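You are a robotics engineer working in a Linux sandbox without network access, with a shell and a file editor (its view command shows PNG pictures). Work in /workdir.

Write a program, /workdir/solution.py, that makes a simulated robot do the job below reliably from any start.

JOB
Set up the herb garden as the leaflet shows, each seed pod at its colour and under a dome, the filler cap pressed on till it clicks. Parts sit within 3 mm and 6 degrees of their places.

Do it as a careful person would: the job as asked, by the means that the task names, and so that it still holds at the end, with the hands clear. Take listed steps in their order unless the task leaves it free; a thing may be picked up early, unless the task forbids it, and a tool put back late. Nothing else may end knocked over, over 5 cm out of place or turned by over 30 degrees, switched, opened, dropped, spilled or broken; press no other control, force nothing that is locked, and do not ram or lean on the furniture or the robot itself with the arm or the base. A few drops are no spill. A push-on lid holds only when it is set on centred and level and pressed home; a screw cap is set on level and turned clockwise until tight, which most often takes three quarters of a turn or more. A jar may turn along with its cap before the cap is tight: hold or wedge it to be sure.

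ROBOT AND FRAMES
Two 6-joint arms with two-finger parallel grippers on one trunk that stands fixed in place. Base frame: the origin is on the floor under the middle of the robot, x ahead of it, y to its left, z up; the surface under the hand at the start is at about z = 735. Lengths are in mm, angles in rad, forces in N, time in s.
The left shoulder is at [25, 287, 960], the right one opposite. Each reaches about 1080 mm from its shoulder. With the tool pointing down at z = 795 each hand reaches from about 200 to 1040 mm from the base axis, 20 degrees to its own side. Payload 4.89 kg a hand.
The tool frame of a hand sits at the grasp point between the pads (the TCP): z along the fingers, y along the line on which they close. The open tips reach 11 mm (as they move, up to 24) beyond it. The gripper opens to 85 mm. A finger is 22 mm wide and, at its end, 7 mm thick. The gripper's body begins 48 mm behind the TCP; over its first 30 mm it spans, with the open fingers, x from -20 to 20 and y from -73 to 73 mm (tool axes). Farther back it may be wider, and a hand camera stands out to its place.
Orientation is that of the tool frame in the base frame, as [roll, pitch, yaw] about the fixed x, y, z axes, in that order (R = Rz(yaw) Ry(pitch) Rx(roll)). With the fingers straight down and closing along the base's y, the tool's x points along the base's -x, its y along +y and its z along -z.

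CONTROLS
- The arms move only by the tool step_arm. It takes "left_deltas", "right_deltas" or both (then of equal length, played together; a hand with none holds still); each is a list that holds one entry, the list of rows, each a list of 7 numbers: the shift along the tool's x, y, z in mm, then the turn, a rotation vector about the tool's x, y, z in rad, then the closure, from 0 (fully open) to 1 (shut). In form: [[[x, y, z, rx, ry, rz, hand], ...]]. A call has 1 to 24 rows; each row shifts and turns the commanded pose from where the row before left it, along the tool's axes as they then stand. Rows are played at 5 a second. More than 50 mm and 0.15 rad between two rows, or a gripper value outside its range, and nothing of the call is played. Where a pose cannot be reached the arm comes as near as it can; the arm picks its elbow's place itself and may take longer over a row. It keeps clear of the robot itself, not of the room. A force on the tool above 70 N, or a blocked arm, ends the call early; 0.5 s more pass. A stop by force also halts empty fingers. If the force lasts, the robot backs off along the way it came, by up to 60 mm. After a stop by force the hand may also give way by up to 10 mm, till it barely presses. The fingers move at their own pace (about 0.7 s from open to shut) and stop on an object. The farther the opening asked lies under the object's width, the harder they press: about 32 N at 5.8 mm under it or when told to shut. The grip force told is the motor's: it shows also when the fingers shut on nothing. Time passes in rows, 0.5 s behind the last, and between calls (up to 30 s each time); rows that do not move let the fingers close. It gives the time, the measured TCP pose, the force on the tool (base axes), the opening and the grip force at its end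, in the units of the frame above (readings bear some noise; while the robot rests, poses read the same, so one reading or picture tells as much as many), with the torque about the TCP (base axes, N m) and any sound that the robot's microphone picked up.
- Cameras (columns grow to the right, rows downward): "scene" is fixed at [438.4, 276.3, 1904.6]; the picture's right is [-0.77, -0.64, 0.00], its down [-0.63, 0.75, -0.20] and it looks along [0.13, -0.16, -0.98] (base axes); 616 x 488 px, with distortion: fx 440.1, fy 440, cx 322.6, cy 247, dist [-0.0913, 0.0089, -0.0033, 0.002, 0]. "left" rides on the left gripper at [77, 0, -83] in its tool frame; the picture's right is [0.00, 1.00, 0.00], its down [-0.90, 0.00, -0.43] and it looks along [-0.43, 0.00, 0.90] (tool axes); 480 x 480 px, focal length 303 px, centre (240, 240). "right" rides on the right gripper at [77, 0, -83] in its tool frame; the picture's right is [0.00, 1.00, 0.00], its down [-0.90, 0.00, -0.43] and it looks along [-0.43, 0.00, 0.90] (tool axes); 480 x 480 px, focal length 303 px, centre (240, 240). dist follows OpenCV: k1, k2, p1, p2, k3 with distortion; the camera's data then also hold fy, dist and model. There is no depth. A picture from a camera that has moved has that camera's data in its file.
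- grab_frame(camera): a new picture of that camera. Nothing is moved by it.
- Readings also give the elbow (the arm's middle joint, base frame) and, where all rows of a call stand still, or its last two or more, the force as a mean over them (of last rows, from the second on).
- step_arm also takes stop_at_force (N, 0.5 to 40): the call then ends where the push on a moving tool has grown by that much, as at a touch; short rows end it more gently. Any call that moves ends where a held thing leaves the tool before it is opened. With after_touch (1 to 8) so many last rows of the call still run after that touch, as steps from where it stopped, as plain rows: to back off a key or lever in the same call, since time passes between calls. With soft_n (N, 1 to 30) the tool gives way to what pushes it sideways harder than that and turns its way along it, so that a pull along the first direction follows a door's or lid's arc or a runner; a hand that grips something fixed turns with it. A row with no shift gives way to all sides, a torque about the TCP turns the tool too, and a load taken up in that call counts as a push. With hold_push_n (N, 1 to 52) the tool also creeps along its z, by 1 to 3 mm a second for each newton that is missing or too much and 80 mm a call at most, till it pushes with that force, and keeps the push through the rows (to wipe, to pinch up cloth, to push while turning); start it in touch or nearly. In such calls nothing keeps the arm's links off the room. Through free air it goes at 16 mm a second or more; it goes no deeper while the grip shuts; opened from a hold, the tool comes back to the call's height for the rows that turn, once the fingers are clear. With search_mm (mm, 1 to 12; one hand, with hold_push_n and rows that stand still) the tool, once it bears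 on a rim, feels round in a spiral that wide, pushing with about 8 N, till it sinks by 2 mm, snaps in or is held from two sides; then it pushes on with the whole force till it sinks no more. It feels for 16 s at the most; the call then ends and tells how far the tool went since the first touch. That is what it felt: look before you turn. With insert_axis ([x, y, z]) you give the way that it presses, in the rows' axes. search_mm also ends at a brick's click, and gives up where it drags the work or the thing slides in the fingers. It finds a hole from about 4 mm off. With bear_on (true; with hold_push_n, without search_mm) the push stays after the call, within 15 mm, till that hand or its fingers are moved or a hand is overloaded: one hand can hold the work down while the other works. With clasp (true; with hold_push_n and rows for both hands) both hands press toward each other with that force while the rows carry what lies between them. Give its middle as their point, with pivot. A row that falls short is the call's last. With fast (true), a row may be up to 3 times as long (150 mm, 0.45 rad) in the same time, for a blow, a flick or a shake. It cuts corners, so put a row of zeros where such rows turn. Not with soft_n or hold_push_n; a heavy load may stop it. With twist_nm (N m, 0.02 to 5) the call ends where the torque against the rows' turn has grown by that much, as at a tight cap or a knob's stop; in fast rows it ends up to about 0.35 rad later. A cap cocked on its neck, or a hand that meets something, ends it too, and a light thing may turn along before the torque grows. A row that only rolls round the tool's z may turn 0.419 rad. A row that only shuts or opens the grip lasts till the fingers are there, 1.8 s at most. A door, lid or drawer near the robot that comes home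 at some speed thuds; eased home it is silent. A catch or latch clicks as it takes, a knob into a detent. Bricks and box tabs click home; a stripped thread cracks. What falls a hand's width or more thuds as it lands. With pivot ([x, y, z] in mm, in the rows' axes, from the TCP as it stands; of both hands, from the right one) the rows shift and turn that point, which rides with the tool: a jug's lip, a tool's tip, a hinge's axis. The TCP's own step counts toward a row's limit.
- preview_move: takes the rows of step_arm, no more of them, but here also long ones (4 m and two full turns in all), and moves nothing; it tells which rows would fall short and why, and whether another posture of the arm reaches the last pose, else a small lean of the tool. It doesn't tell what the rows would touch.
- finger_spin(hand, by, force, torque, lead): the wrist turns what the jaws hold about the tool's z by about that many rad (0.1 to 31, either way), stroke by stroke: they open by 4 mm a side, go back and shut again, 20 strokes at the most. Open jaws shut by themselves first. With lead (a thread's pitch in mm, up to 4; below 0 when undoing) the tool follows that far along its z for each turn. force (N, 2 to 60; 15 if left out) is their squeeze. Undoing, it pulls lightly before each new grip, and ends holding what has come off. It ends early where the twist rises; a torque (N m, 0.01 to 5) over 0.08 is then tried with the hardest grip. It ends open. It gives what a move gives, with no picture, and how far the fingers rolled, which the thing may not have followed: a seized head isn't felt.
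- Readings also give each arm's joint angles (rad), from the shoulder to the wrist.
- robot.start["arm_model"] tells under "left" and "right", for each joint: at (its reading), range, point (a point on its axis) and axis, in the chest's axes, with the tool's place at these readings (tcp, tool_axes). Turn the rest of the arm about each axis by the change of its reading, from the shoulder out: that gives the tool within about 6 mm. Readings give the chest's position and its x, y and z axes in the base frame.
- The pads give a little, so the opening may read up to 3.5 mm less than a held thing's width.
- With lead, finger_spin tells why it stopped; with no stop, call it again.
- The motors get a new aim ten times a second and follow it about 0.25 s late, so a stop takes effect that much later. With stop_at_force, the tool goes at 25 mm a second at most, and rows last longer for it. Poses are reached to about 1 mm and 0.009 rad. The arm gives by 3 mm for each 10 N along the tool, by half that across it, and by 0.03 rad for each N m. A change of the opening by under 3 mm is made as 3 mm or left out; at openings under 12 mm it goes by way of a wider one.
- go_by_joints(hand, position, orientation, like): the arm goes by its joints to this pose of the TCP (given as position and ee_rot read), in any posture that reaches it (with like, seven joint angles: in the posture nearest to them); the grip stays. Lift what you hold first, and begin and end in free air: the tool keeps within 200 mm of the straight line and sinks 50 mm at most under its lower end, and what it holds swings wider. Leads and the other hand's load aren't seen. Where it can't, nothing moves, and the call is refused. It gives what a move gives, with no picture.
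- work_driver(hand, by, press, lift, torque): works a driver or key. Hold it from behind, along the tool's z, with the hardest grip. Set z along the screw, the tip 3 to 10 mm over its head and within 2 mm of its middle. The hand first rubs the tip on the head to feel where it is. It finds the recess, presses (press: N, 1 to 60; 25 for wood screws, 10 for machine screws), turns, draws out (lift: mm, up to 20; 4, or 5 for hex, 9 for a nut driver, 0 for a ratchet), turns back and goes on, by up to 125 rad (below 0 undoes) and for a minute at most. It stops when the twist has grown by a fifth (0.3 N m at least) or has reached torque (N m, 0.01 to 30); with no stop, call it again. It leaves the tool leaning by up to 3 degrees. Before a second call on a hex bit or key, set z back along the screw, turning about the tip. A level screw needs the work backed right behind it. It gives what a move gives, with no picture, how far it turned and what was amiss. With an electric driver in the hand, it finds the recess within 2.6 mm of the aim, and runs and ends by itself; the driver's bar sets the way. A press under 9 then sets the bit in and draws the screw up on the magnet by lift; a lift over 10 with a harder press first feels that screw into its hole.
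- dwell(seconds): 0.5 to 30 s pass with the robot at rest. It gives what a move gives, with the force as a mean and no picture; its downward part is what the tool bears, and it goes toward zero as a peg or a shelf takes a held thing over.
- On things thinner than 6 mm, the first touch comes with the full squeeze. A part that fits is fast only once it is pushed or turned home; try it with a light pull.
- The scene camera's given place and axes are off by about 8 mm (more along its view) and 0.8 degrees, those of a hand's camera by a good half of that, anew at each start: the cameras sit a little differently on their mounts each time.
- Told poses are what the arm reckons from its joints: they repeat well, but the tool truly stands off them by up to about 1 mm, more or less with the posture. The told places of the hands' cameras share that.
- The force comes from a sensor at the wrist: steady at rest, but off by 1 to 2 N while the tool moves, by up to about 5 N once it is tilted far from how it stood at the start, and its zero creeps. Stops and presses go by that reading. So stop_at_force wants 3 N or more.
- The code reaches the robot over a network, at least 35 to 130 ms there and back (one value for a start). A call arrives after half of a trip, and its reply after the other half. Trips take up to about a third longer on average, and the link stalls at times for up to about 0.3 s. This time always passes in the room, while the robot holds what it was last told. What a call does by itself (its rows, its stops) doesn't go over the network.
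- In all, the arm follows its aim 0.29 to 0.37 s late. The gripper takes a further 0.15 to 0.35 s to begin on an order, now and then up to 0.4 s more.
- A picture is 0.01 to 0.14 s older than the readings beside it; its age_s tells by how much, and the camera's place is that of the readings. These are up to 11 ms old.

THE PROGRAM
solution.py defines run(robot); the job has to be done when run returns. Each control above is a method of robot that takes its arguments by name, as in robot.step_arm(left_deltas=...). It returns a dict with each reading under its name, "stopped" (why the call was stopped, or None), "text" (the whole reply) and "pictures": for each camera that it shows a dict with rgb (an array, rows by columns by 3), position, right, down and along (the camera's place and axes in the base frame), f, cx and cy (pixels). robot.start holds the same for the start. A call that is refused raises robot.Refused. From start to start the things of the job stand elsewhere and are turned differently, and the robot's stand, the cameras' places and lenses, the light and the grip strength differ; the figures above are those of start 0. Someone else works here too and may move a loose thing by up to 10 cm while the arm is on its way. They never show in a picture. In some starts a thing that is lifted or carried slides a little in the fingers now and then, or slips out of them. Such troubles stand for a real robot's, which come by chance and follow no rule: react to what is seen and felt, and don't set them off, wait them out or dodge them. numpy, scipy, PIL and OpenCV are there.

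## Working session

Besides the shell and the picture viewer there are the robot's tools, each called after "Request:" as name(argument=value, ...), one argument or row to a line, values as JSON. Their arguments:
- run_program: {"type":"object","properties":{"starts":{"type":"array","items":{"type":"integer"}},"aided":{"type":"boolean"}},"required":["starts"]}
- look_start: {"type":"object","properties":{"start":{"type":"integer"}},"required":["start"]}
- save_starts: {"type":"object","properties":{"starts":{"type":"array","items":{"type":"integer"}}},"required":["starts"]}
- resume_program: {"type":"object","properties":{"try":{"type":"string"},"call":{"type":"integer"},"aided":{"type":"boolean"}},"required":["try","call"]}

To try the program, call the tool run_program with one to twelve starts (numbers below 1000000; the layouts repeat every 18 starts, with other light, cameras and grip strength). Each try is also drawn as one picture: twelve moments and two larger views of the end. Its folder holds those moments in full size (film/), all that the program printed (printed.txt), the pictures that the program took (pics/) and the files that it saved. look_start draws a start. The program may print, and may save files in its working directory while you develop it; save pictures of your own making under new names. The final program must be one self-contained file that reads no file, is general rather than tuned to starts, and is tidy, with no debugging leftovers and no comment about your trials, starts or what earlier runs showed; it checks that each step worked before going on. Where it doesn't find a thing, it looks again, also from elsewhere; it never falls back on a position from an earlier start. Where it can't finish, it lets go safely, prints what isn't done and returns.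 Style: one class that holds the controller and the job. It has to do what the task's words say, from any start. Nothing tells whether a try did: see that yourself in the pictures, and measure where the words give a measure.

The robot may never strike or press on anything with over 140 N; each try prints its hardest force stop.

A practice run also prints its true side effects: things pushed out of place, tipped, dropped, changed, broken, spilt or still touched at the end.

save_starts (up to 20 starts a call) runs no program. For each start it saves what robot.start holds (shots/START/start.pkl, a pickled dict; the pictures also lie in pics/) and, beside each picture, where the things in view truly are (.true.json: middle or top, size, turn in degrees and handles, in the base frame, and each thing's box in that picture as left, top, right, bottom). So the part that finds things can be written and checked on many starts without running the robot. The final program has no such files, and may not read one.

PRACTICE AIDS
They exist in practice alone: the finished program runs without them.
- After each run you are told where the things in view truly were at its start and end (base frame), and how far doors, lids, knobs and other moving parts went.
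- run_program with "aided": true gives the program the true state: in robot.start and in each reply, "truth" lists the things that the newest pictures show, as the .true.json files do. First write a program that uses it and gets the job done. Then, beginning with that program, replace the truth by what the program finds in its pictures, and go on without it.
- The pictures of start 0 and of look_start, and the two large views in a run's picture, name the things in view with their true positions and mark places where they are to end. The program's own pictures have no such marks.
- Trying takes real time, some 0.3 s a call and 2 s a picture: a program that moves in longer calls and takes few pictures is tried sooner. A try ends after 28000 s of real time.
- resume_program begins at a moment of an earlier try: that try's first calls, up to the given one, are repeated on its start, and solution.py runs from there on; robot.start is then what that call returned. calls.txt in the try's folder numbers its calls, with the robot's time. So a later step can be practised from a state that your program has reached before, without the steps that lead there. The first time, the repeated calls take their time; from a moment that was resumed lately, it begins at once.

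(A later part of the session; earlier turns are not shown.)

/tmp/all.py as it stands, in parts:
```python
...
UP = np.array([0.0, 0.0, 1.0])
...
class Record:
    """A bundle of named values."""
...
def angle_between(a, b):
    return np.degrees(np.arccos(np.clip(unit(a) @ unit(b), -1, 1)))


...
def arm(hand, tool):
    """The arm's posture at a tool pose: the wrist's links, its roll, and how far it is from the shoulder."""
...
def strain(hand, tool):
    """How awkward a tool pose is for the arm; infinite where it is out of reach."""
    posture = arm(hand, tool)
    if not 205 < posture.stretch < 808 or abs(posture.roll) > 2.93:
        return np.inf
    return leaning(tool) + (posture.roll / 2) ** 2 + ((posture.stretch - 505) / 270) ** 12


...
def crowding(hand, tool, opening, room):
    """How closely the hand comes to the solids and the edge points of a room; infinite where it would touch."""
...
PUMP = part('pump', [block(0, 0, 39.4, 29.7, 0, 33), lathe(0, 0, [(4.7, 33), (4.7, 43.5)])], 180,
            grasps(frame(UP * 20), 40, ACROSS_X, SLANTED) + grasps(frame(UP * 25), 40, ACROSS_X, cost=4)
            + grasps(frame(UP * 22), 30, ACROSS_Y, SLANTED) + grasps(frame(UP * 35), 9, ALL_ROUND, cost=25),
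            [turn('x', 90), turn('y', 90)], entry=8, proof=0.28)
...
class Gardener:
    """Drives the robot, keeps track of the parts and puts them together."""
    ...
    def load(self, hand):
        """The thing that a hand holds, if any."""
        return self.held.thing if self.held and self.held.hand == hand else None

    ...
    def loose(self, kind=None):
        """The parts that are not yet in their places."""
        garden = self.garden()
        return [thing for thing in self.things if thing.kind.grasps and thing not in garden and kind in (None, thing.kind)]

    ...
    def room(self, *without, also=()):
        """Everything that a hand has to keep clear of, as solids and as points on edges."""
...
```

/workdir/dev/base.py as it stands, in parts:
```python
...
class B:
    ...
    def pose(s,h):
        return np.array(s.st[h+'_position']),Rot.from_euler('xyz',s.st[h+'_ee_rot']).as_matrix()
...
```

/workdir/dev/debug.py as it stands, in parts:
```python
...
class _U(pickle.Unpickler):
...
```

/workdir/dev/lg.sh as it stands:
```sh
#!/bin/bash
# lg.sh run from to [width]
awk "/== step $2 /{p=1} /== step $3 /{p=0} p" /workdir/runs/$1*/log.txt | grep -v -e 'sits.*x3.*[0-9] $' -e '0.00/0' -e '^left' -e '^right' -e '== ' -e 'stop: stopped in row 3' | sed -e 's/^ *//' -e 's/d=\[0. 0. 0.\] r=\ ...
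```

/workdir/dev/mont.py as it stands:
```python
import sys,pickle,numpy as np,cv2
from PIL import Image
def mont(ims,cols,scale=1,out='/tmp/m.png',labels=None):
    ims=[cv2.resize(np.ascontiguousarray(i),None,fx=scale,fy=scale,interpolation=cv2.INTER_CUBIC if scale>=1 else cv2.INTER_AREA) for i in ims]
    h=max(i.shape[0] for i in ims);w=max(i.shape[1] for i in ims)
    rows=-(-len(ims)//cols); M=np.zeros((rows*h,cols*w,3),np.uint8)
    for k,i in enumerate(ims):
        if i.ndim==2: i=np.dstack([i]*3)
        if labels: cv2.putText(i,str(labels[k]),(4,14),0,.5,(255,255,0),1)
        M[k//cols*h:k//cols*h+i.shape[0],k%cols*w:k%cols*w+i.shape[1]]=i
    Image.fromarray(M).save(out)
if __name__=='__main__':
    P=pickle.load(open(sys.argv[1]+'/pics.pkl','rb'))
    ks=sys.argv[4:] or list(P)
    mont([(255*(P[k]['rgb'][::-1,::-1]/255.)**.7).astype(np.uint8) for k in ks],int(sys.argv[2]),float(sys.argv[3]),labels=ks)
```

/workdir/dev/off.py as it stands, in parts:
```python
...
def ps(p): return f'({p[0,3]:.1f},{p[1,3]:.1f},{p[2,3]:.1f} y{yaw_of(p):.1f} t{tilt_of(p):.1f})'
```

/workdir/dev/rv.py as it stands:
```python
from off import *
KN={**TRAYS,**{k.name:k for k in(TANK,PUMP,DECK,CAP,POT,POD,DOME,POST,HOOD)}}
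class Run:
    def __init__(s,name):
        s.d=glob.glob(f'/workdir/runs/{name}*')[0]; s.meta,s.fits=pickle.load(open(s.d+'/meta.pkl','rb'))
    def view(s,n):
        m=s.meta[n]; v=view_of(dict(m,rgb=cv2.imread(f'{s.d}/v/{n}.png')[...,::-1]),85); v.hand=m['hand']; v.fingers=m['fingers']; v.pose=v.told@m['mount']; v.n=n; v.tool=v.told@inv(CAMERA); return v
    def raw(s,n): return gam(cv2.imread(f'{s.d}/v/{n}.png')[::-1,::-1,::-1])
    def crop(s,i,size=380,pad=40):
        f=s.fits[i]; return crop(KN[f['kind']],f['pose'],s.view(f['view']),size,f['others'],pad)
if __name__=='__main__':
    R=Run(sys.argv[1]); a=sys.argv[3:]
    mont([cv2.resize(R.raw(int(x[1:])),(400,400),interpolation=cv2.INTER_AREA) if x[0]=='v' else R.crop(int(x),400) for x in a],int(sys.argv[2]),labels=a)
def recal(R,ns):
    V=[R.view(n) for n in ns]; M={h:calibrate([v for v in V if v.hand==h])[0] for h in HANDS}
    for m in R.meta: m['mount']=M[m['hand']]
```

```bash
cd /workdir/dev; cat debug.py; cat off.py; cat t6.py; ./lg.sh 011_start3 0 1 200 | head -40
```

```text
# ======== development harness
import pickle, time, os, sys, traceback
np.set_printoptions(suppress=True, precision=2, linewidth=200)
cv2.setNumThreads(1)
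_LOG = open('log.txt', 'w'); _CALLS = [0]; _META = []; _TRUTH = []; _FITS = []; _T0 = time.time()
_KINDS = {**TRAYS, **{k.name: k for k in (TANK, PUMP, DECK, CAP, POT, POD, DOME, POST, HOOD)}}
def _kn(k): return next(n for n, v in _KINDS.items() if v is k)
def log(*a): print(*a, file=_LOG, flush=True)
def ps(p): return f'({p[0,3]:.1f},{p[1,3]:.1f},{p[2,3]:.1f} y{yaw_of(p):.1f} t{tilt_of(p):.1f})'
class _P(pickle.Pickler):
    def persistent_id(s, o):
        if o is Record: return 'Record'
        return next((n for n, v in _KINDS.items() if v is o), None)
class _U(pickle.Unpickler):
    def persistent_load(s, n): return Record if n == 'Record' else _KINDS[n]
class _Stop(BaseException): pass
def checkpoint(G, step):
    i = G.steps.index(step)
    if G.held is None or True: log(f'== step {i} {step.kind.name} call {_CALLS[0]} t={G.reading["time"]:.0f} real={time.time()-_T0:.0f} cpu={time.process_time():.0f}')
    os.makedirs('ck', exist_ok=True)
    _P(open(f'ck/{_CALLS[0]}.pkl', 'wb')).dump({k: v for k, v in G.__dict__.items() if k != 'robot'})
    pickle.dump((_META, _FITS), open('meta.pkl', 'wb'))
    if i >= STOP_AT: raise _Stop
def resume(G):
    if RESUME:
        G.__dict__.update(_U(open(f'/workdir/runs/{RESUME[0]}/ck/{RESUME[1]}.pkl', 'rb')).load()); _CALLS[0] = RESUME[1]
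        for a, b in zip(G.steps, leaflet_steps()): a.offset = b.offset
        G.reading = G.robot.start
    return RESUME
def keep_view(G, hand, view, picture):
    view.hand = hand; view.n = len(_META); os.makedirs('v', exist_ok=True)
    cv2.imwrite(f'v/{view.n}.png', np.asarray(picture['rgb'])[..., ::-1])
    _META.append(dict({k: v for k, v in picture.items() if k != 'rgb'}, hand=view.hand, fingers=view.fingers, mount=G.mount[view.hand], width=G.width(hand), truth=list(_TRUTH), aim=G.aim[view.hand], call=_CALLS[0], things=[(_kn(t.kind), t.pose) for t in G.things]))
def note_fit(G, tag, thing, pose, view):
    others = G.opaque(thing); sc, n = match(thing.kind, pose, [view], others); R = G.aim[view.hand][:3, :3]
    d = (apply(pose, thing.kind.middle) - apply(thing.pose, thing.kind.middle)) @ R
    r = np.degrees(Rotation.from_matrix(pose[:3, :3] @ thing.pose[:3, :3].T).as_rotvec()) @ R
    tr = ''
    if tag in ('held', 'confirm'):
        c = apply(pose, thing.kind.middle); near = [t for t in _TRUTH if t['name'][-3:] == thing.kind.name[-3:] and norm(t['centre'] - c) < 30]
        if near: t = min(near, key=lambda t: norm(t['centre'] - c)); tr = f" TRUE d={((t['centre'] - c) @ R).round(1)} t{t['tilt']}"
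    log(f'   {tag}#{len(_FITS)} {thing.kind.name} v{view.n} {sc:.2f}/{n} d={d.round(1)} r={r.round(1)}{tr}')
    _FITS.append(dict(tag=tag, kind=_kn(thing.kind), before=thing.pose, pose=pose, view=view.n, others=others, score=sc, count=n, d=d, r=r))
def note_hold(G, thing, before, now, gain, moved, view):
    R = view.tool[:3, :3]; p = apply(view.tool, (0, 0, 14)); D = now @ inv(before)
    log(f'   hold {match(thing.looks, before, [view], G.opaque(thing))[0]:.2f} gain {gain:.2f} moved {moved:.1f} d={((apply(D, p) - p) @ R).round(1)} r={(np.degrees(Rotation.from_matrix(D[:3, :3]).as_rotvec()) @ R).round(1)}')
def note_seat(G, step, pose, score, count, fine, views):
    k = step.kind; L = inv(G.seat(step)) @ pose; d = apply(L, k.middle) - k.middle
    log(f'   sits#{len(_FITS)} {k.name} {G.steps.index(step)} v{views[-1].n}x{len(views)} {score:.2f}/{count} d={d.round(1)} y{yaw_of(L):.1f} t{tilt_of(pose):.1f} {"" if fine else "BAD"}')
    _FITS.append(dict(tag='sits', kind=_kn(k), before=G.seat(step), pose=pose, view=views[-1].n, nv=len(views), others=G.opaque(step.part), score=score, count=count, d=d, step=G.steps.index(step)))
def note_move(m):
    if m.cost == np.inf: return log('   no plan')
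    a, b = (angle_between((p @ m.grasp.pose)[:3, 2], -UP) for p in (m.thing.pose, m.goal))
    log(f'   plan {m.thing.kind.name}{ps(m.thing.pose)} {"" if m.step else "PARK" + ps(m.goal)} {m.hand} c{m.cost:.0f} ({m.pick.cost:.0f},{m.place.cost:.0f}) w{m.grasp.width} o{m.pick.opening}/{m.place.opening} lean {a:.0f}/{b:.0f}')
class _Proxy:
    def __init__(s, r): s._r = r; s.start = r.start; s.Refused = r.Refused
    def __getattr__(s, n):
        def call(**k):
            _CALLS[0] += 1
            o = getattr(s._r, n)(**k)
            extra = {a: b for a, b in o.items() if not a.startswith(('left_', 'right_', 'chest', 'stopped')) and 'joints allow' not in a and a not in ('time', 'text', 'stopped', 'pictures', 'truth')}
            if n == 'grab_frame': _TRUTH[:] = o.get('truth') or []
            if o.get('heard'): log('   heard', _CALLS[0], o['heard'])
            return o
        return call
_run = run
def run(robot):
    try: _run(_Proxy(robot))
    except _Stop: pass
    except Exception: log(traceback.format_exc()); print('CRASH', traceback.format_exc()[-200:])
    finally: pickle.dump((_META, _FITS), open('meta.pkl', 'wb')); log(f'END calls {_CALLS[0]} real={time.time()-_T0:.0f} cpu={time.process_time():.0f}')
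import os; os.environ['OMP_NUM_THREADS']='1'; os.environ['OPENBLAS_NUM_THREADS']='1'
import pickle,sys,glob,json,time
_s=''.join(open(f).read() for f in sorted(glob.glob('/workdir/dev/src/*.py'))); open('/tmp/all.py','w').write(_s); exec(compile(_s,'/tmp/all.py','exec'))
cv2.setNumThreads(1)
from mont import mont
np.set_printoptions(suppress=True,precision=2,linewidth=200)
gam=lambda im,g=.7:(255*(np.clip(im,0,255)/255.)**g).astype(np.uint8)
def at(x,y,z,yaw): return frame((x,y,z))@turn('z',yaw)
F4=np.diag([5,5,5,0,0,.1])[:,[0,1,2,5]]; F6=np.diag([5,5,5,.1,.1,.1]);F3=F4[:,[0,1,3]]
def crop(kind,pose,v,size=460,others=NOTHING,pad=20):
    _,p,n=visible_edges(kind,pose,v,others); uv=project(v,p); a=project(v,apply(pose,kind.edges[:,:3])).clip(0,480); c=(a.min(0)+a.max(0))/2; s=size/((a.max(0)-a.min(0)).max()+pad)
    im=cv2.warpAffine(gam(v.rgb),np.array([[s,0,size/2-s*c[0]],[0,s,size/2-s*c[1]]]),(size,size),flags=cv2.INTER_CUBIC)
    for q in (uv-c)*s+size/2: cv2.circle(im,tuple(np.round(q*8).astype(int)),8,(255,0,0),-1,cv2.LINE_AA,3)
    return im[::-1,::-1].copy()
def overlay(things,v,s=2):
    im=cv2.resize(gam(v.rgb),None,fx=s,fy=s,interpolation=cv2.INTER_CUBIC)
    for i,(kind,pose) in enumerate(things):
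        _,p,n=visible_edges(kind,pose,v,NOTHING)
        for q in (project(v,p)+.5)*s-.5: cv2.circle(im,tuple(np.round(q*8).astype(int)),6,[(255,0,0),(0,255,0),(255,0,255),(0,255,255)][i%4],-1,cv2.LINE_AA,3)
    return im[::-1,::-1].copy()
def load(s,cal=True):
    P=pickle.load(open(f'/workdir/runs/{"005" if s==0 else "006"}_start{s}/pics.pkl','rb'))
    W={k:view_of(c,85) for k,c in P.items() if k!='scene' and k[0]!='g'}
    for k,v in W.items(): v.hand=P[k]['hand']
    f=f'/tmp/cal{s}.pkl'
    if not os.path.exists(f): pickle.dump({h:calibrate([v for v in W.values() if v.hand==h]) for h in HANDS},open(f,'wb'))
    C=pickle.load(open(f,'rb'))
    if cal:
        for v in W.values(): v.pose=v.told@C[v.hand][0]
    tr=json.load(open(f'/workdir/shots/{s}/pics/000_scene.true.json'))['things']
    return W,np.vstack([c[1] for c in C.values()]),tr
VERB=[0]
def log(*a):
    if VERB[0]: print(*a)
def keep_view(*a): pass
def ps(p): return f'({p[0,3]:.1f},{p[1,3]:.1f},{p[2,3]:.1f} y{yaw_of(p):.1f} t{tilt_of(p):.1f})'
from off import *
import off
KN={**TRAYS,**{k.name:k for k in(TANK,PUMP,DECK,CAP,POT,POD,DOME,POST,HOOD)}}
def world(s):
    st=pickle.load(open(f'../shots/{s}/start.pkl','rb')); G=Gardener(Record(start=st))
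    f=f'/tmp/w{s}.pkl'
    if not os.path.exists(f):
        W,pts,tr=load(s); L=[]; off.log=lambda *a: L.append(' '.join(a[1:])) if 0 else L.append(a[1][-4:]+str(a[3])) if a[0].strip()=='found' else L.append(str(a))
        t=time.time()
        G.take_stock(list(W.values()),{h:darkest_patch([W[f'o{h[0]}0'],W[f'o{h[0]}1']],(330,sg*320-230),(950,sg*320+230),735) for h,sg in HANDS.items()},pts)
        print(s,f'{time.time()-t:.0f}s',' '.join(l[:200] for l in L),flush=True)
        pickle.dump(([t.pose for t in G.things],G.leaflet),open(f,'wb'))
    P,G.leaflet=pickle.load(open(f,'rb'))
    for t,p in zip(G.things,P): t.pose=p
    return G
if __name__=='__main__':
  for s in map(int,sys.argv[1:]):
    G=world(s); print('   missing',[t.kind.name for t in G.things if t.pose is None],[ps(inv(G.trays['left'].pose)@t.pose) for t in G.things if t.kind in(POST,PUMP) and t.pose is not None])
pads [ 3.64 -0.91 -0.87] [ 0.93 84. ]
mount [-1.58 0.17 0.57] 767
pads [ 2.38 -1.28 1.93] [ 0.92 84. ]
mount [-2.47 -0.79 -1.88] 588
found tray (433.5,310.7,735.4 y-92.3 t0.0) 0.6
found tray (460.1,-315.1,735.6 y-92.2 t0.0) 0.76
found tank (417.8,-11.2,734.2 y-81.6 t0.0) 0.63
found deck (525.0,306.2,739.4 y-92.5 t0.0) 0.59
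found lamp hood (599.9,-320.7,739.6 y-92.2 t0.0) 0.76
found net pot (408.3,311.3,739.4 y-0.7 t0.0) 0.81
found net pot (406.0,258.6,739.4 y0.1 t0.0) 0.81
found net pot (403.8,206.1,739.4 y0.3 t0.0) 0.79
found net pot (410.7,364.0,739.4 y-1.2 t0.0) 0.72
found net pot (380.9,428.9,750.6 y158.8 t70.9) 0.66
found seed pod (429.8,-314.1,739.6 y0.2 t0.0) 0.71
found seed pod (431.8,-261.3,739.6 y-0.1 t0.0) 0.66
found seed pod (425.8,-419.6,739.6 y0.1 t0.0) 0.62
found seed pod (395.7,-367.0,739.6 y0.6 t0.0) 0.62
found seed pod (433.8,-208.8,739.6 y-0.8 t0.0) 0.59
found filler cap (325.7,272.8,739.4 y0.2 t0.0) 0.72
found dome (334.0,-257.3,734.3 y-0.4 t0.0) 0.54
found dome (331.3,-364.5,739.6 y-0.6 t0.0) 0.53
found dome (372.9,-205.6,739.6 y1.4 t0.0) 0.5
found dome (362.4,-416.6,739.6 y-0.7 t0.0) 0.5
found dome (369.4,-312.1,739.6 y-1.2 t0.0) 0.43
found lamp post (356.2,349.4,739.4 y86.9 t0.0) 0.55
found pump (295.5,340.2,739.4 y112.1 t0.0) 0.36
plan pump(295.5,340.2,739.4 y112.1 t0.0) right c28 (2,1) w40 o56/56 lean 12/12
register v16 0.59/1923 d=[ 1.1 -1.1 0.9] yaw -0.10
plan pump(295.5,340.2,739.4 y112.1 t0.0) right c28 (2,1) w40 o56/56 lean 12/12
SHORT (292.8,339.0,843.5 y-157.9 t168.0) (311.6,276.7,869.9 y-160.3 t168.3) time: 104.8
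MISHAP the right hand was stopped on its way
plan pump(295.5,340.2,739.4 y112.1 t0.0) right c28 (2,1) w40 o56/56 lean 12/12
SHORT (292.8,339.0,843.5 y-157.9 t168.0) (311.9,276.5,870.2 y-160.3 t168.3) time: 106.1
MISHAP the right hand was stopped on its way
plan pump(295.5,340.2,739.4 y112.1 t0.0) right c28 (2,1) w40 o56/56 lean 12/12
SHORT (292.8,339.0,843.5 y-157.9 t168.0) (311.9,276.5,870.2 y-160.3 t168.3) time: 107.4
MISHAP the right hand was stopped on its way
plan pump(295.5,340.2,739.4 y112.1 t0.0) right c28 (2,1) w40 o56/56 lean 12/12
SHORT (292.8,339.0,843.5 y-157.9 t168.0) (311.9,276.5,870.2 y-160.3 t168.3) time: 108.7
```

```bash
cd /workdir/dev; grep -h -B3 -A3 -e search -e SHORT /workdir/runs/011_start{8,10}/log.txt | grep -v sits | cut -c1-170 | head -90
```

```text
   register v112 0.64/587 d=[0.1 0.1 0.1] yaw -0.00
   aim [ 0.03 -0.11 18.9 ] 43.7
   touch True 9.6 [0.2 0.4 0. ] 43.7 27.0
   search [ 1.8 -3.7  1.9] [-2.7 15.5  6.4]  [1.4, -3.9, -4.6] 1.1
   SHORT (369.2,238.2,903.7 y-128.1 t179.1) (370.4,233.2,899.7 y-128.1 t179.6) time: 745.6
left_position: [430.1, 559.4, 1175.6]
left_ee_rot: [-3.14, 0.001, 3.142]
left_contact_force: [-0.2, 0.2, 0.4]
--
   aim [-4.96 -0.68 13.5 ] 40.0
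   touch True 7.7 [-0.6 -0.5 -0.2] 40.0 32.5
   stop: stopped in row 3 (left hand): it sank and bears again, or is held from two sides; the commanded pose is now the measured one [-1.   0.5  1.1]
   search [ 0.  -0.1 -0.3] [-1.   0.5  1.1] : it sank and bears ag [0.2, 0.4, -7.3] 1.2
== step 1 deck call 60 t=144 real=212 cpu=36
   plan deck(468.4,282.6,739.8 y-91.4 t0.0)  left c4 (2,2) w26 o42/42 lean 0/0
--
   register v119 0.65/695 d=[ 0.1 -0.  -0.1] yaw 0.00
   aim [-7.91 -0.33 17.18] 44.0
   touch True 11.2 [ 2.7 -0.2 -0.7] 44.0 18.7
   search [-0.6 -0.3  3. ] [ 4.9 -1.9  6.6]  [-1.0, -0.5, -2.3] 1.5
== step 17 dome call 367 t=766 real=998 cpu=71
   plan dome(268.6,-279.6,739.3 y0.1 t0.0)  right c8 (4,4) w43 o59/59 lean 24/24
```

```bash
cd /workdir/dev; grep -B22 -A22 -e 'search \[ 1.8' /workdir/runs/011_start8/log.txt | grep -v -e '^left' -e '^right' -e chest | cut -c1-170; echo ------; grep -B22 -A8 -e 'search \[-0.6' /workdir/runs/011_start10/log.txt | cut -c1-170
```

```text
   aim [-4.95  0.38 27.43] 43.2
   hold 0.68 gain -0.01 moved 0.4 d=[-0.2 -0.   0.1] r=[0.  0.5 0. ]
   held#102 dome v107 0.43/60 d=[0. 0. 0.] r=[0. 0. 0.]
   register v107 0.66/516 d=[ 0.  -0.  -0.1] yaw -0.00
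   aim [-3.96 -0.19 18.32] 43.2
   touch True -0.2 [-0.1 -0.5  0.1] 43.2 25.2
   sits#103 dome 15 v108x1 0.53/60 d=[-1.5  1.2  0. ] y-0.3 t0.0 
== step 16 dome call 331 t=697 real=835 cpu=63
   plan dome(329.3,-120.7,739.6 y-1.1 t0.0)  right c1 (1,1) w43 o59/59 lean 0/0
   confirm#104 dome v109 0.43/60 d=[-0.1  0.4  0. ] r=[-0.   0.  -1.7] TRUE d=[ 1.4 -0.7  0.6] t0
   grip True 43.7 27.6 [ 0.1 -0.4  0.1]
   hold 0.83 gain 0.00 moved 0.0 d=[-0.  0. -0.] r=[0. 0. 0.]
   held#105 dome v110 0.44/60 d=[0. 0. 0.] r=[0. 0. 0.] TRUE d=[1.4 0.1 0.6] t0
   hold 0.39 gain 0.11 moved 4.4 d=[ 0.4 -0.   3.6] r=[ 0.  -2.2  0. ]
   held#106 dome v111 0.22/60 d=[0. 0. 0.] r=[0. 0. 0.] TRUE d=[1.4 0.5 0.4] t0
   register v111 0.65/608 d=[ 0.1 -0.6  0.1] yaw -0.00
   aim [-0.6  -0.72 26.69] 43.7
   hold 0.39 gain 0.14 moved 4.8 d=[-0.1  0.1  3.9] r=[-0.  -2.2  0. ]
   held#107 dome v112 0.22/60 d=[0. 0. 0.] r=[0. 0. 0.] TRUE d=[1.5 0.4 0.7] t0
   register v112 0.64/587 d=[0.1 0.1 0.1] yaw -0.00
   aim [ 0.03 -0.11 18.9 ] 43.7
   touch True 9.6 [0.2 0.4 0. ] 43.7 27.0
   search [ 1.8 -3.7  1.9] [-2.7 15.5  6.4]  [1.4, -3.9, -4.6] 1.1
   SHORT (369.2,238.2,903.7 y-128.1 t179.1) (370.4,233.2,899.7 y-128.1 t179.6) time: 745.6
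   sits#108 dome 16 v113x1 0.48/60 d=[0.4 0.  0. ] y1.0 t0.0 
== step 17 dome call 349 t=746 real=985 cpu=64
   plan dome(368.9,-172.5,739.6 y1.1 t0.0)  right c1 (1,1) w43 o59/59 lean 0/0
   confirm#109 dome v114 0.61/60 d=[ 0.1  1.5 -0. ] r=[0. 0. 1.] TRUE d=[ 1.5 -0.5  0.6] t0
   grip True 42.7 24.6 [0.5 0.1 0.3]
   hold 0.85 gain -0.00 moved 0.5 d=[-0.1 -0.   0.1] r=[-0.   0.7  0. ]
   held#110 dome v115 0.39/56 d=[0. 0. 0.] r=[0. 0. 0.] TRUE d=[1.3 0.  0.6] t0
   hold 0.53 gain 0.00 moved 1.0 d=[ 0.3 -0.  -0.1] r=[-0.  -1.9  0. ]
   held#111 dome v116 0.31/56 d=[0. 0. 0.] r=[0. 0. 0.] TRUE d=[1.1 0.2 0.4] t0
   register v116 0.51/486 d=[ 0.2 -0.4 -0. ] yaw 0.00
   aim [-0.65 -0.8  27.64] 42.7
   hold 0.57 gain 0.02 moved 0.7 d=[ 0.2 -0.   0. ] r=[ 0.  -1.2  0. ]
   held#112 dome v117 0.30/56 d=[0. 0. 0.] r=[0. 0. 0.] TRUE d=[1.3 0.5 1.2] t0
------
   held#103 dome v113 0.64/60 d=[0. 0. 0.] r=[0. 0. 0.]
   hold 0.54 gain 0.05 moved 4.6 d=[-0.1  0.1  3.5] r=[-0.   2.1 -0. ]
   held#104 dome v114 0.41/60 d=[0. 0. 0.] r=[0. 0. 0.]
   register v114 0.71/522 d=[-0.1  0.1  0. ] yaw 0.00
   aim [-11.58  -0.09  24.91] 43.2
   touch True -0.8 [ 2.8 -0.5 -0.4] 43.2 18.6
   sits#105 dome 15 v115x1 0.60/42 d=[-0.2  1.2  0. ] y0.3 t0.0 
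== step 16 dome call 349 t=717 real=844 cpu=70
   plan dome(272.2,-384.7,739.3 y0.9 t0.0)  right c10 (6,4) w43 o59/59 lean 24/24
   confirm#106 dome v116 0.57/37 d=[ 0.6 -0.6  0.3] r=[-0.1  0.   0.2] TRUE d=[-0.5 -0.8  0.1] t0
   grip True 44.0 18.9 [ 0.9 -0.4  0.4]
   hold 0.84 gain -0.00 moved 0.0 d=[-0.  0.  0.] r=[-0.  -0.1 -0. ]
   held#107 dome v117 0.33/60 d=[0. 0. 0.] r=[0. 0. 0.] TRUE d=[-0.4 -0.2  0.1] t0
   hold 0.64 gain -0.02 moved 0.5 d=[-0.2  0.1  0.2] r=[-0.   0.7 -0. ]
   held#108 dome v118 0.27/60 d=[0. 0. 0.] r=[0. 0. 0.] TRUE d=[-0.3 -1.2 -0.5] t0
   register v118 0.66/735 d=[-0.1 -0.2 -0.2] yaw 0.00
   aim [-10.94  -2.09  25.99] 44.0
   hold 0.62 gain -0.00 moved 0.2 d=[-0.   0.   0.1] r=[ 0.  -0.1  0. ]
   held#109 dome v119 0.27/60 d=[0. 0. 0.] r=[0. 0. 0.] TRUE d=[-0.6 -0.5  0. ] t0
   register v119 0.65/695 d=[ 0.1 -0.  -0.1] yaw 0.00
   aim [-7.91 -0.33 17.18] 44.0
   touch True 11.2 [ 2.7 -0.2 -0.7] 44.0 18.7
   search [-0.6 -0.3  3. ] [ 4.9 -1.9  6.6]  [-1.0, -0.5, -2.3] 1.5
   sits#110 dome 16 v120x1 0.44/42 d=[0.  0.7 0. ] y-0.3 t0.0 
== step 17 dome call 367 t=766 real=998 cpu=71
   plan dome(268.6,-279.6,739.3 y0.1 t0.0)  right c8 (4,4) w43 o59/59 lean 24/24
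   confirm#111 dome v121 0.62/42 d=[ 0.8 -0.1  0.4] r=[ 0.3  0.  -0.8] TRUE d=[-1.1 -0.5 -0.1] t0
   grip True 44.0 19.1 [ 2.4 -0.1 -0.2]
   hold 0.80 gain -0.09 moved 0.4 d=[-0.2 -0.   0.2] r=[0.  0.4 0. ]
   held#112 dome v122 0.26/58 d=[0. 0. 0.] r=[0. 0. 0.] TRUE d=[-1.2 -0.6 -0.2] t0
   hold 0.57 gain 0.00 moved 0.6 d=[-0.3 -0.   0.3] r=[0.  0.5 0. ]
```

```bash
cd /workdir/runs; for r in 007* 008* 009* 010* 011*; do echo "# $r"; awk '/== step/{k=$4" "$5} /touch/{t=$0} /search \[/{print k, t, $0}' $r/log.txt | sed -e 's/  */ /g' | cut -c1-200; done
```

```text
# 007_start0
# 008_start6
# 009_start1
deck call search [-0.29 0.48 -1.08] [0.3 0.6 0.9] stopped in row 3 (left hand): it sank and bears again, or is held from two sides; the commanded pose is now the measured one ['time: 175.7', 'the left
# 009_start6
# 010_start1
deck call search [ 1.39 -0.32 -0.45] [ 0.4 -0.4 2. ] stopped in row 3 (left hand): it sank and bears again, or is held from two sides; the commanded pose is now the measured one ['time: 179.1', 'the l
filler cap search [-0.33 -0.52 0.43] [-0.5 0.2 1.2] stopped in row 3 (left hand): it sank and bears again, or is held from two sides; the commanded pose is now the measured one ['time: 224.3', 'the le
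seed pod search [ 3.99 2.75 -4.75] [-0.8 1.9 1.4] stopped in row 3 (right hand): it sank and bears again, or is held from two sides; the commanded pose is now the measured one ['time: 831.8', 'the rig
dome call search [0.92 0.05 5.19] [-0.4 1.2 0.6] stopped in row 3 (right hand): it sank and bears again, or is held from two sides; the commanded pose is now the measured one ['time: 912.0', 'the righ
dome call search [-0.97 -3.02 0.08] [-2.4 6.8 6.8] None ['time: 960.5', 'the right tool went since the first touch: [1.8, -3.2, -0.3]'] search [-0.97 -3.02 0.08] [-2.4 6.8 6.8] None ['time: 960.5', 't
dome call search [-4. -2.81 0.23] [-11.3 4.1 8. ] None ['time: 1041.2', 'the right tool went since the first touch: [4.6, -1.7, -0.4]'] search [-4. -2.81 0.23] [-11.3 4.1 8. ] None ['time: 1041.2', 't
dome call search [ 0.47 -0.54 4.77] [0.6 0.8 1.1] stopped in row 3 (right hand): it sank and bears again, or is held from two sides; the commanded pose is now the measured one ['time: 1082.5', 'the ri
# 010_start6
net pot search [-3.43 -4. 4.79] [0.1 0.7 0.4] stopped in row 3 (left hand): it sank and bears again, or is held from two sides; the commanded pose is now the measured one ['time: 299.4', 'the left too
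net pot search [ 5.35 -2.5 -26.81] [ 4.8 -1.6 6.9] None ['time: 375.8', 'the left tool went since the first touch: [-0.6, -5.1, -5.6]'] search [ 5.35 -2.5 -26.81] [ 4.8 -1.6 6.9] None ['time: 375.8', 
net pot search [ 4.56 -5.38 -26.26] [ 4.9 -2.5 8. ] None ['time: 434.4', 'the left tool went since the first touch: [-3.0, -4.8, -3.2]'] search [ 4.56 -5.38 -26.26] [ 4.9 -2.5 8. ] None ['time: 434.4'
seed pod search [ 2.27 -1.63 3.1 ] [0.2 0.7 1.9] stopped in row 3 (right hand): it sank and bears again, or is held from two sides; the commanded pose is now the measured one ['time: 841.0', 'the righ
dome call search [-0.76 -1.1 1.54] [0.6 0.1 1.6] stopped in row 3 (right hand): it sank and bears again, or is held from two sides; the commanded pose is now the measured one ['time: 886.1', 'the righ
dome call search [-0.29 -0.01 0.97] [-0.3 -0.1 1.5] stopped in row 3 (right hand): it sank and bears again, or is held from two sides; the commanded pose is now the measured one ['time: 917.0', 'the r
dome call search [-0.62 -0.03 -0.22] [ 0.2 -0.6 1.4] stopped in row 3 (right hand): it sank and bears again, or is held from two sides; the commanded pose is now the measured one ['time: 1003.2', 'the
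dome call search [ 1.61 4.9 -26.33] [6. 6.6 6.3] None ['time: 1212.6', 'the right tool went since the first touch: [-5.1, -3.5, 0.5]'] search [ 1.61 4.9 -26.33] [6. 6.6 6.3] None ['time: 1212.6', 'the
# 011_start0
pump call touch True 8.9 [-0.5 0.4 -0.8] 40.0 31.2 search [ 1.1 1.8 -1.4] [-0.5 0. -0.6] : it sank and bears ag [1.6, 0.8, 0.3] 1.0
lamp post touch True 49.2 [-1.1 1.3 -2.6] 29.9 25.5 search [ 0.8 0.2 -2.8] [-0.5 1.4 -0.1] : it sank and bears ag [0.1, 1.7, -28.4] 1.1
# 011_start10
pump call touch True 7.7 [-0.6 -0.5 -0.2] 40.0 32.5 search [ 0. -0.1 -0.3] [-1. 0.5 1.1] : it sank and bears ag [0.2, 0.4, -7.3] 1.2
dome call touch True 11.2 [ 2.7 -0.2 -0.7] 44.0 18.7 search [-0.6 -0.3 3. ] [ 4.9 -1.9 6.6] [-1.0, -0.5, -2.3] 1.5
# 011_start2
# 011_start3
# 011_start7
deck call touch True 7.1 [0.4 0.4 0.1] 26.0 34.7 search [ 0.9 -0.1 -0.6] [ 1.4 -0.3 0.5] : it sank and bears ag [0.0, 1.2, -6.3] 1.2
lamp post touch True 15.7 [-1.4 1.7 -2.1] 29.9 41.7 search [-10. -2.4 7.5] [6.4 5.9 6.1] [-2.8, -11.9, -0.8] 1.4
dome call touch True 6.5 [0.6 0.4 0.1] 42.8 15.6 search [-2.8 2.4 7.5] [-0.1 0.6 -0.2] : it sank and bears ag [1.4, 1.3, -5.9] 0.5
dome call touch True 15.6 [ 0. 0.1 -0.3] 44.4 21.7 search [1. 0.6 1.9] [-0.4 0.4 0.8] : it sank and bears ag [-0.4, 0.4, -16.4] 1.5
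dome call touch True 17.7 [ 0.5 0.6 -0.3] 42.8 16.3 search [ 0.6 -2.2 -17.7] [ 2.7 -1.2 8.3] [-5.0, -1.0, 0.2] 0.6
dome call touch True 16.8 [0.1 0.4 0.8] 42.8 16.2 search [ -0.1 2.2 -16.9] [ 0.7 -1.7 6.8] [-3.5, 3.8, 0.5] 0.2
# 011_start8
dome call touch True 9.6 [0.2 0.4 0. ] 43.7 27.0 search [ 1.8 -3.7 1.9] [-2.7 15.5 6.4] [1.4, -3.9, -4.6] 1.1
```

```bash
cd /workdir/runs; for r in 010* 011*; do echo -n "$r: "; awk '/== step/{k=$3} /touch T/{printf "%s:%s ", k, $3} /touch F/{printf "%s:F%s ", k, $3}' $r/log.txt; echo; done; cd ../dev; ./lg.sh 011_start7 18 19 150 | head -40
```

```text
010_start1: 0:1.6 1:6.4 2:8.6 3:0.9 4:1.5 5:0.9 6:1.3 7:0.8 7:-2.0 7:-1.9 8:0.1 9:-0.1 10:5.4 10:-0.2 10:0.2 11:47.5 12:0.1 13:6.2 14:3.5 15:-0.1 16:9.5 17:3.8 
010_start6: 0:0.6 1:1.1 2:0.4 3:0.5 4:33.7 5:32.6 5:29.4 5:-4.9 5:-0.3 6:-0.2 7:-0.5 8:-0.6 9:-1.0 10:-1.7 11:-1.1 12:-1.4 12:41.9 13:9.4 14:9.6 15:-1.1 16:-1.0 17:11.2 13:25.8 
011_start0: 0:8.9 1:0.6 2:0.4 3:0.3 4:1.2 5:0.9 6:1.3 7:1.3 8:-0.5 9:-0.2 10:-0.3 11:-0.7 12:-0.4 13:-0.4 14:-0.2 15:0.3 16:-2.4 17:1.2 18:49.2 19:-0.6 
011_start10: 0:7.7 1:2.1 2:1.6 3:0.5 4:1.0 5:1.0 6:1.3 7:0.6 8:-0.8 9:-1.0 10:-1.1 11:-0.7 12:-0.9 13:-0.7 14:-0.6 15:-0.8 16:11.2 17:-0.0 18:0.6 19:-1.1 
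011_start2: 0:1.1 1:2.2 2:0.3 3:-3.3 4:-3.1 5:-3.6 6:-2.6 7:-2.7 8:-0.1 9:-0.2 10:-0.2 11:-0.2 12:-0.1 13:0.1 14:-0.2 15:0.0 16:0.1 17:0.1 18:-0.0 19:-1.5 
011_start3: 
011_start7: 0:1.0 1:7.1 2:0.3 3:0.1 4:0.7 5:0.5 6:0.7 7:0.5 8:-0.4 9:0.0 10:-0.2 11:-0.2 12:-0.3 13:0.1 14:0.1 15:-0.1 16:0.2 17:0.0 18:15.7 14:6.5 16:15.6 14:17.7 14:16.8 
011_start8: 0:0.7 1:1.0 2:0.9 3:-0.1 4:0.7 5:0.7 6:1.0 7:0.8 8:-0.3 9:-0.3 10:-0.3 11:-0.3 12:-0.9 13:-0.4 14:4.6 15:-0.2 16:9.6 17:-0.3 18:-1.0 19:-0.6 
plan lamp post(331.9,365.9,778.5 y118.0 t94.0) left c24 (13,11) w30 o46/46 lean 49/45
register v121 0.62/3479 d=[ 0.3 -0.5 -0.8] yaw 0.18
plan lamp post(331.9,365.9,778.5 y118.0 t94.0) left c24 (13,11) w30 o46/46 lean 49/45
confirm#132 lamp post v122 0.79/108 d=[-0.1 0.1 -0.1] r=[ 0. 0. -0.]
grip True 29.9 42.2 [-2.1 -0.2 -0.6]
hold 0.59 gain 0.20 moved 3.6 d=[ 0.3 -0. 0.9] r=[ 0.1 -1.1 -0.1]
held#133 lamp post v123 0.59/91 
hold 0.46 gain 0.20 moved 3.5 d=[-1.8 0.2 3. ] r=[ 0.1 0.1 -0.1]
held#134 lamp post v124 0.46/91 
register v124 0.72/24 d=[ 0.1 0.1 -0. ] yaw 0.00
aim [52.36 -0.86 53.47] 29.9
hold 0.46 gain 0.21 moved 2.9 d=[-0.7 -0.2 -0.7] r=[ 0.1 -0.9 -0.1]
held#135 lamp post v125 0.67/87 
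register v125 0.63/45 d=[-0. -0.1 -0. ] yaw -0.00
aim [47.47 0.21 45.26] 29.9
hold 0.62 gain 0.03 moved 2.4 d=[-1.6 0.1 1. ] r=[ 0.1 0.9 -0.1]
held#136 lamp post v126 0.65/89 
register v126 0.63/80 d=[ 0. -0.2 0. ] yaw -0.00
aim [44.45 -0.9 46.38] 29.9
touch True 15.7 [-1.4 1.7 -2.1] 29.9 41.7
search [-10. -2.4 7.5] [6.4 5.9 6.1] [-2.8, -11.9, -0.8] 1.4
sits#137 lamp post 18 v127x1 0.32/102 d=[ 0.6 -0.1 -0. ] y-5.7 t0.0 BAD
```

```bash
cd /workdir/dev; ./lg.sh 011_start7 19 99 130 | head -42; echo; for r in ../runs/011*; do grep register $r/log.txt | awk '{split($3,a,"/"); if (a[2]>1200) printf "%s ", a[1]; else if (a[1]<0.5) printf "[%s] ", $3}'; echo; done
```

```text
plan lamp hood(592.0,-337.4,739.6 y-93.0 t0.0) right c5 (3,2) w33 o49/49 lean 0/0
SHORT (430.0,560.0,1175.0 y180.0 t180.0) (438.5,561.9,1167.1 y179.2 t179.2) time: 802.1
MISHAP the left hand was stopped on its way
plan lamp hood(592.0,-337.4,739.6 y-93.0 t0.0) right c5 (3,2) w33 o49/49 lean 0/0
register v130 0.37/3611 d=[ 0.8 -2.2 -0.1] yaw -0.46
sits#142 net pot 4 v130x3 0.40/225 d=[ 1.5 -4.1 1.2] y0.0 t0.0 BAD
sits#149 seed pod 11 v130x3 0.25/112 d=[ 1.3 -0.5 1.1] y0.3 t0.0 BAD
sits#154 dome 16 v130x3 0.22/114 d=[-1.1 -1.6 -1.7] y-0.4 t0.0 BAD
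sits#156 lamp post 18 v130x3 0.31/394 d=[ 2.5 3.5 -0.8] y-5.2 t2.0 BAD
LOST dome (519.0,27.2,810.4 y177.4 t0.0)
LOST lamp post (421.2,-58.4,753.7 y178.8 t0.0)
MISHAP the dome does not sit right
found dome (521.3,21.1,809.1 y178.1 t9.8) 0.61
found lamp post (419.9,-62.8,754.4 y176.8 t0.0) 0.52
plan dome(521.3,21.1,809.1 y178.1 t9.8) left c3 (2,1) w43 o59/59 lean 10/0
register v138 0.50/3406 d=[ 0.4 -0.7 0.1] yaw 0.07
sits#161 net pot 4 v138x3 0.36/242 d=[ 2.7 -5.6 1.7] y0.5 t0.0 BAD
sits#163 net pot 6 v138x3 0.34/229 d=[ 0.3 -5.7 0.4] y0.8 t0.0 BAD
sits#166 seed pod 9 v138x3 0.23/118 d=[ 0.4 -1.4 0.1] y-0.4 t0.0 BAD
sits#168 seed pod 11 v138x3 0.18/108 d=[-1. -0.4 0.1] y0.3 t0.0 BAD
sits#171 dome 14 v138x3 0.21/152 d=[-0.9 -3.6 1.6] y-1.8 t0.0 BAD
LOST dome (472.9,29.5,810.5 y175.8 t0.0)
MISHAP the dome does not sit right
found dome (470.8,26.3,811.3 y179.9 t10.0) 0.59
plan dome(521.3,21.1,809.1 y178.1 t9.8) left c4 (2,2) w43 o59/59 lean 10/0
register v146 0.51/3418 d=[0.1 0. 0.1] yaw -0.09
sits#178 net pot 4 v146x3 0.36/246 d=[ 2.6 -6. 2.1] y0.7 t0.0 BAD
sits#180 net pot 6 v146x3 0.34/229 d=[ 0.4 -5.7 -0. ] y0.7 t0.0 BAD
sits#183 seed pod 9 v146x3 0.23/118 d=[-0.5 -2. -1.5] y-0.3 t0.0 BAD
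sits#185 seed pod 11 v146x3 0.21/107 d=[-2. -0.6 -0.2] y0.2 t0.0 BAD
plan dome(521.3,21.1,809.1 y178.1 t9.8) left c4 (2,2) w43 o59/59 lean 10/0
confirm#190 dome v147 0.48/41 d=[-0.8 -0.3 -0. ] r=[-0. 0. -0.] TRUE d=[ 1.6 0.7 -2. ] t0
grip True 44.9 20.7 [-0.2 1. 4.2]
hold 0.82 gain -0.04 moved 0.9 d=[ 0.2 -0. -0.1] r=[ 0. -1.8 0. ]
held#191 dome v148 0.44/40 TRUE d=[ 0.2 0.4 -3.1] t2
hold 0.14 gain 0.26 moved 8.6 d=[-8.2 0.1 -1.4] r=[-0. 1.1 -0. ]
held#192 dome v149 0.32/56 TRUE d=[-4.1 0. -2.9] t41
register v149 0.32/688 d=[-0.4 -0.2 -0. ] yaw 0.00
MISHAP the tank is not where it was
plan dome(481.8,22.1,843.1 y-167.0 t0.8) left c3 (1,2) w43 o59/59 lean 1/1
heard 441 thud
SHORT (400.0,440.0,1065.0 y162.5 t180.0) (395.5,442.3,1060.3 y162.8 t179.8) time: 914.7

0.63 0.59 0.71 0.71 0.72 0.72 0.64 [0.48/808] 0.65 0.54 
0.62 0.60 0.72 0.72 0.72 0.69 0.67 0.63 0.48 
0.63 0.61 0.62 0.64 [0.49/394] [0.46/373] [0.48/481] 0.77 0.75 0.71 0.71 0.59 
0.59 
0.61 0.56 [0.45/69] 0.64 0.66 0.79 0.73 0.62 0.37 0.50 0.51 [0.32/688] 0.45 [0.45/766] [0.45/749] [0.47/747] 0.53 0.61 0.62 0.65 
0.57 0.53 0.67 0.68 0.73 0.70 0.65 0.65 0.50 
```

```bash
cd /workdir/dev; grep -n -i -e "short" -e 'falls' /workdir/runs/011_start3/calls.txt | head -5 | cut -c1-600; sed -n 38,48p /workdir/runs/011_start3/calls.txt | cut -c1-400; cat > /tmp/a.py <<'E'
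from rv import *
exec(open('debug.py').read().split("class _Stop")[0].replace("open('log.txt', 'w')","open('/tmp/l.txt','w')"))
fs=sorted(glob.glob('/workdir/runs/011_start3/ck/*.pkl'),key=lambda f:int(f.split('/')[-1][:-4])); print([f.split('/')[-1] for f in fs])
d=_U(open(fs[4],'rb')).load(); print(d['reading']['text'])
E
python /tmp/a.py 2>&1 | tail -40 || true; PYTHONPATH=. python /tmp/a.py | tail -40
```

```text
38 101.5 s grab_frame
39 104.8 s step_arm
40 106.1 s step_arm
41 107.4 s step_arm
42 108.7 s step_arm
43 110.0 s step_arm
44 111.3 s step_arm
45 112.6 s step_arm
46 113.9 s step_arm
47 115.2 s step_arm
48 116.5 s step_arm
Traceback (most recent call last):
  File "/tmp/a.py", line 1, in <module>
    from rv import *
ModuleNotFoundError: No module named 'rv'Traceback (most recent call last):
  File "/tmp/a.py", line 1, in <module>
    from rv import *
  File "/workdir/dev/rv.py", line 1, in <module>
    from off import *
  File "/workdir/dev/off.py", line 3, in <module>
    _s=''.join(open(f).read() for f in sorted(glob.glob('/workdir/dev/src/*.py'))); open('/tmp/all.py','w').write(_s); exec(compile(_s,'/tmp/all.py','exec'))
                                                                                                                       ~~~~^^^^^^^^^^^^^^^^^^^^^^^^^^^^^^^^^^
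  File "/tmp/all.py", line 11, in <module>
    import cv2
ModuleNotFoundError: No module named 'cv2'
```

```bash
cd /workdir/dev; cat > ck.py <<'E'
from rv import *
import off
class _U(pickle.Unpickler):
    def persistent_load(s, n): return Record if n == 'Record' else KN[n]
def cks(run): return sorted(int(f.split('/')[-1][:-4]) for f in glob.glob(f'/workdir/runs/{run}/ck/*.pkl'))
def ck(run,call):
    G=Gardener.__new__(Gardener); d=_U(open(f'/workdir/runs/{run}/ck/{call}.pkl','rb')).load()
    G.__init__(Record(start=d['reading'])); G.__dict__.update(d); return G
def show(m):
    if m.cost==np.inf: return 'no plan'
    a,b=(angle_between((p@m.grasp.pose)[:3,2],-UP) for p in (m.thing.pose,m.goal))
    return f'plan {m.thing.kind.name}{ps(m.thing.pose)} {"" if m.step else "PARK" + ps(m.goal)} {m.hand} c{m.cost:.0f} ({m.pick.cost:.0f},{m.place.cost:.0f}) w{m.grasp.width} o{m.pick.opening}/{m.place.opening} lean {a:.0f}/{b:.0f}'
E
cat > a.py <<'E'
from ck import *
print(cks('011_start3')); G=ck('011_start3',40); print(G.reading['text'][-1100:])
p=G.loose(PUMP)[0]; room=G.room(p,also=[p])
for g in PUMP.grasps:
    if g.width>9:
        t=p.pose@g.pose; a=arm('left',t); c=min(crowding('left',t,g.width+s,room) for s in (5,9,16))
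        if c<np.inf: print(g.width,g.cost,ps(t),round(a.stretch),round(a.roll,2),round(strain('left',t),1),round(c,1))
E
python a.py
```

```text
[0, 32, 38, 39, 40, 41, 42, 43, 44, 45, 46, 47, 48]
time: 106.1
left_position: [430.2, 560.2, 1175.3]
left_ee_rot: [3.141, -0.001, -3.14]
left_contact_force: [0.5, 0.1, -0.6]
left_moment: [-0.04, 0.06, 0.0]
left_grip_width: 85.1
left_grasp_force: 0.0
left_joint angles: [-0.707, -0.276, 0.0, 1.723, 1.443, 1.573, -0.705]
left_elbow: [-24.0, 339.1, 1369.0]
right_position: [311.9, 276.5, 870.2]
right_ee_rot: [-3.136, 0.204, -2.798]
right_contact_force: [0.4, 0.0, 1.2]
right_moment: [0.0, 0.08, 0.01]
right_grip_width: 56.2
right_grasp_force: 0.1
right_joint angles: [1.089, 0.668, 0.0, 1.442, 2.257, 1.712, 0.735]
right_elbow: [176.0, -183.1, 1293.9]
right hand out of reach, approached as far as the arm can: row 2 (row 2: the arm would meet the other arm; short by 35.0 mm and 0.017 rad)
right joints allow a turn about the tool's z of: [0.0, -3.665]
chest position: [0.2, 0.1, 960.1]
chest axes: [[1.0, 0.0, 0.0], [0.0, 1.0, 0.0], [0.0, 0.0, 1.0]]
40 0.0 (287.2,336.8,783.9 y22.1 t144.0) 0 2.8 inf 1.6
40 0.0 (292.8,339.0,783.5 y-157.9 t168.0) 77 -0.19 inf 1.0
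40 4 (292.8,339.0,788.5 y-157.9 t168.0) 79 -0.19 inf 1.0
30 0.0 (293.1,346.1,787.2 y-67.9 t156.0) 82 -1.08 inf 14.9
30 0.0 (291.9,349.0,786.7 y-67.9 t144.0) 79 -0.73 inf 1.9
30 0.0 (290.9,351.5,785.6 y-67.9 t135.0) 80 -0.51 inf 0.6
30 0.0 (293.1,346.1,787.2 y112.1 t156.0) 82 2.06 inf 14.9
30 0.0 (291.9,349.0,786.7 y112.1 t144.0) 79 2.41 inf 1.9
30 0.0 (290.9,351.5,785.6 y112.1 t135.0) 80 2.63 inf 0.6
```

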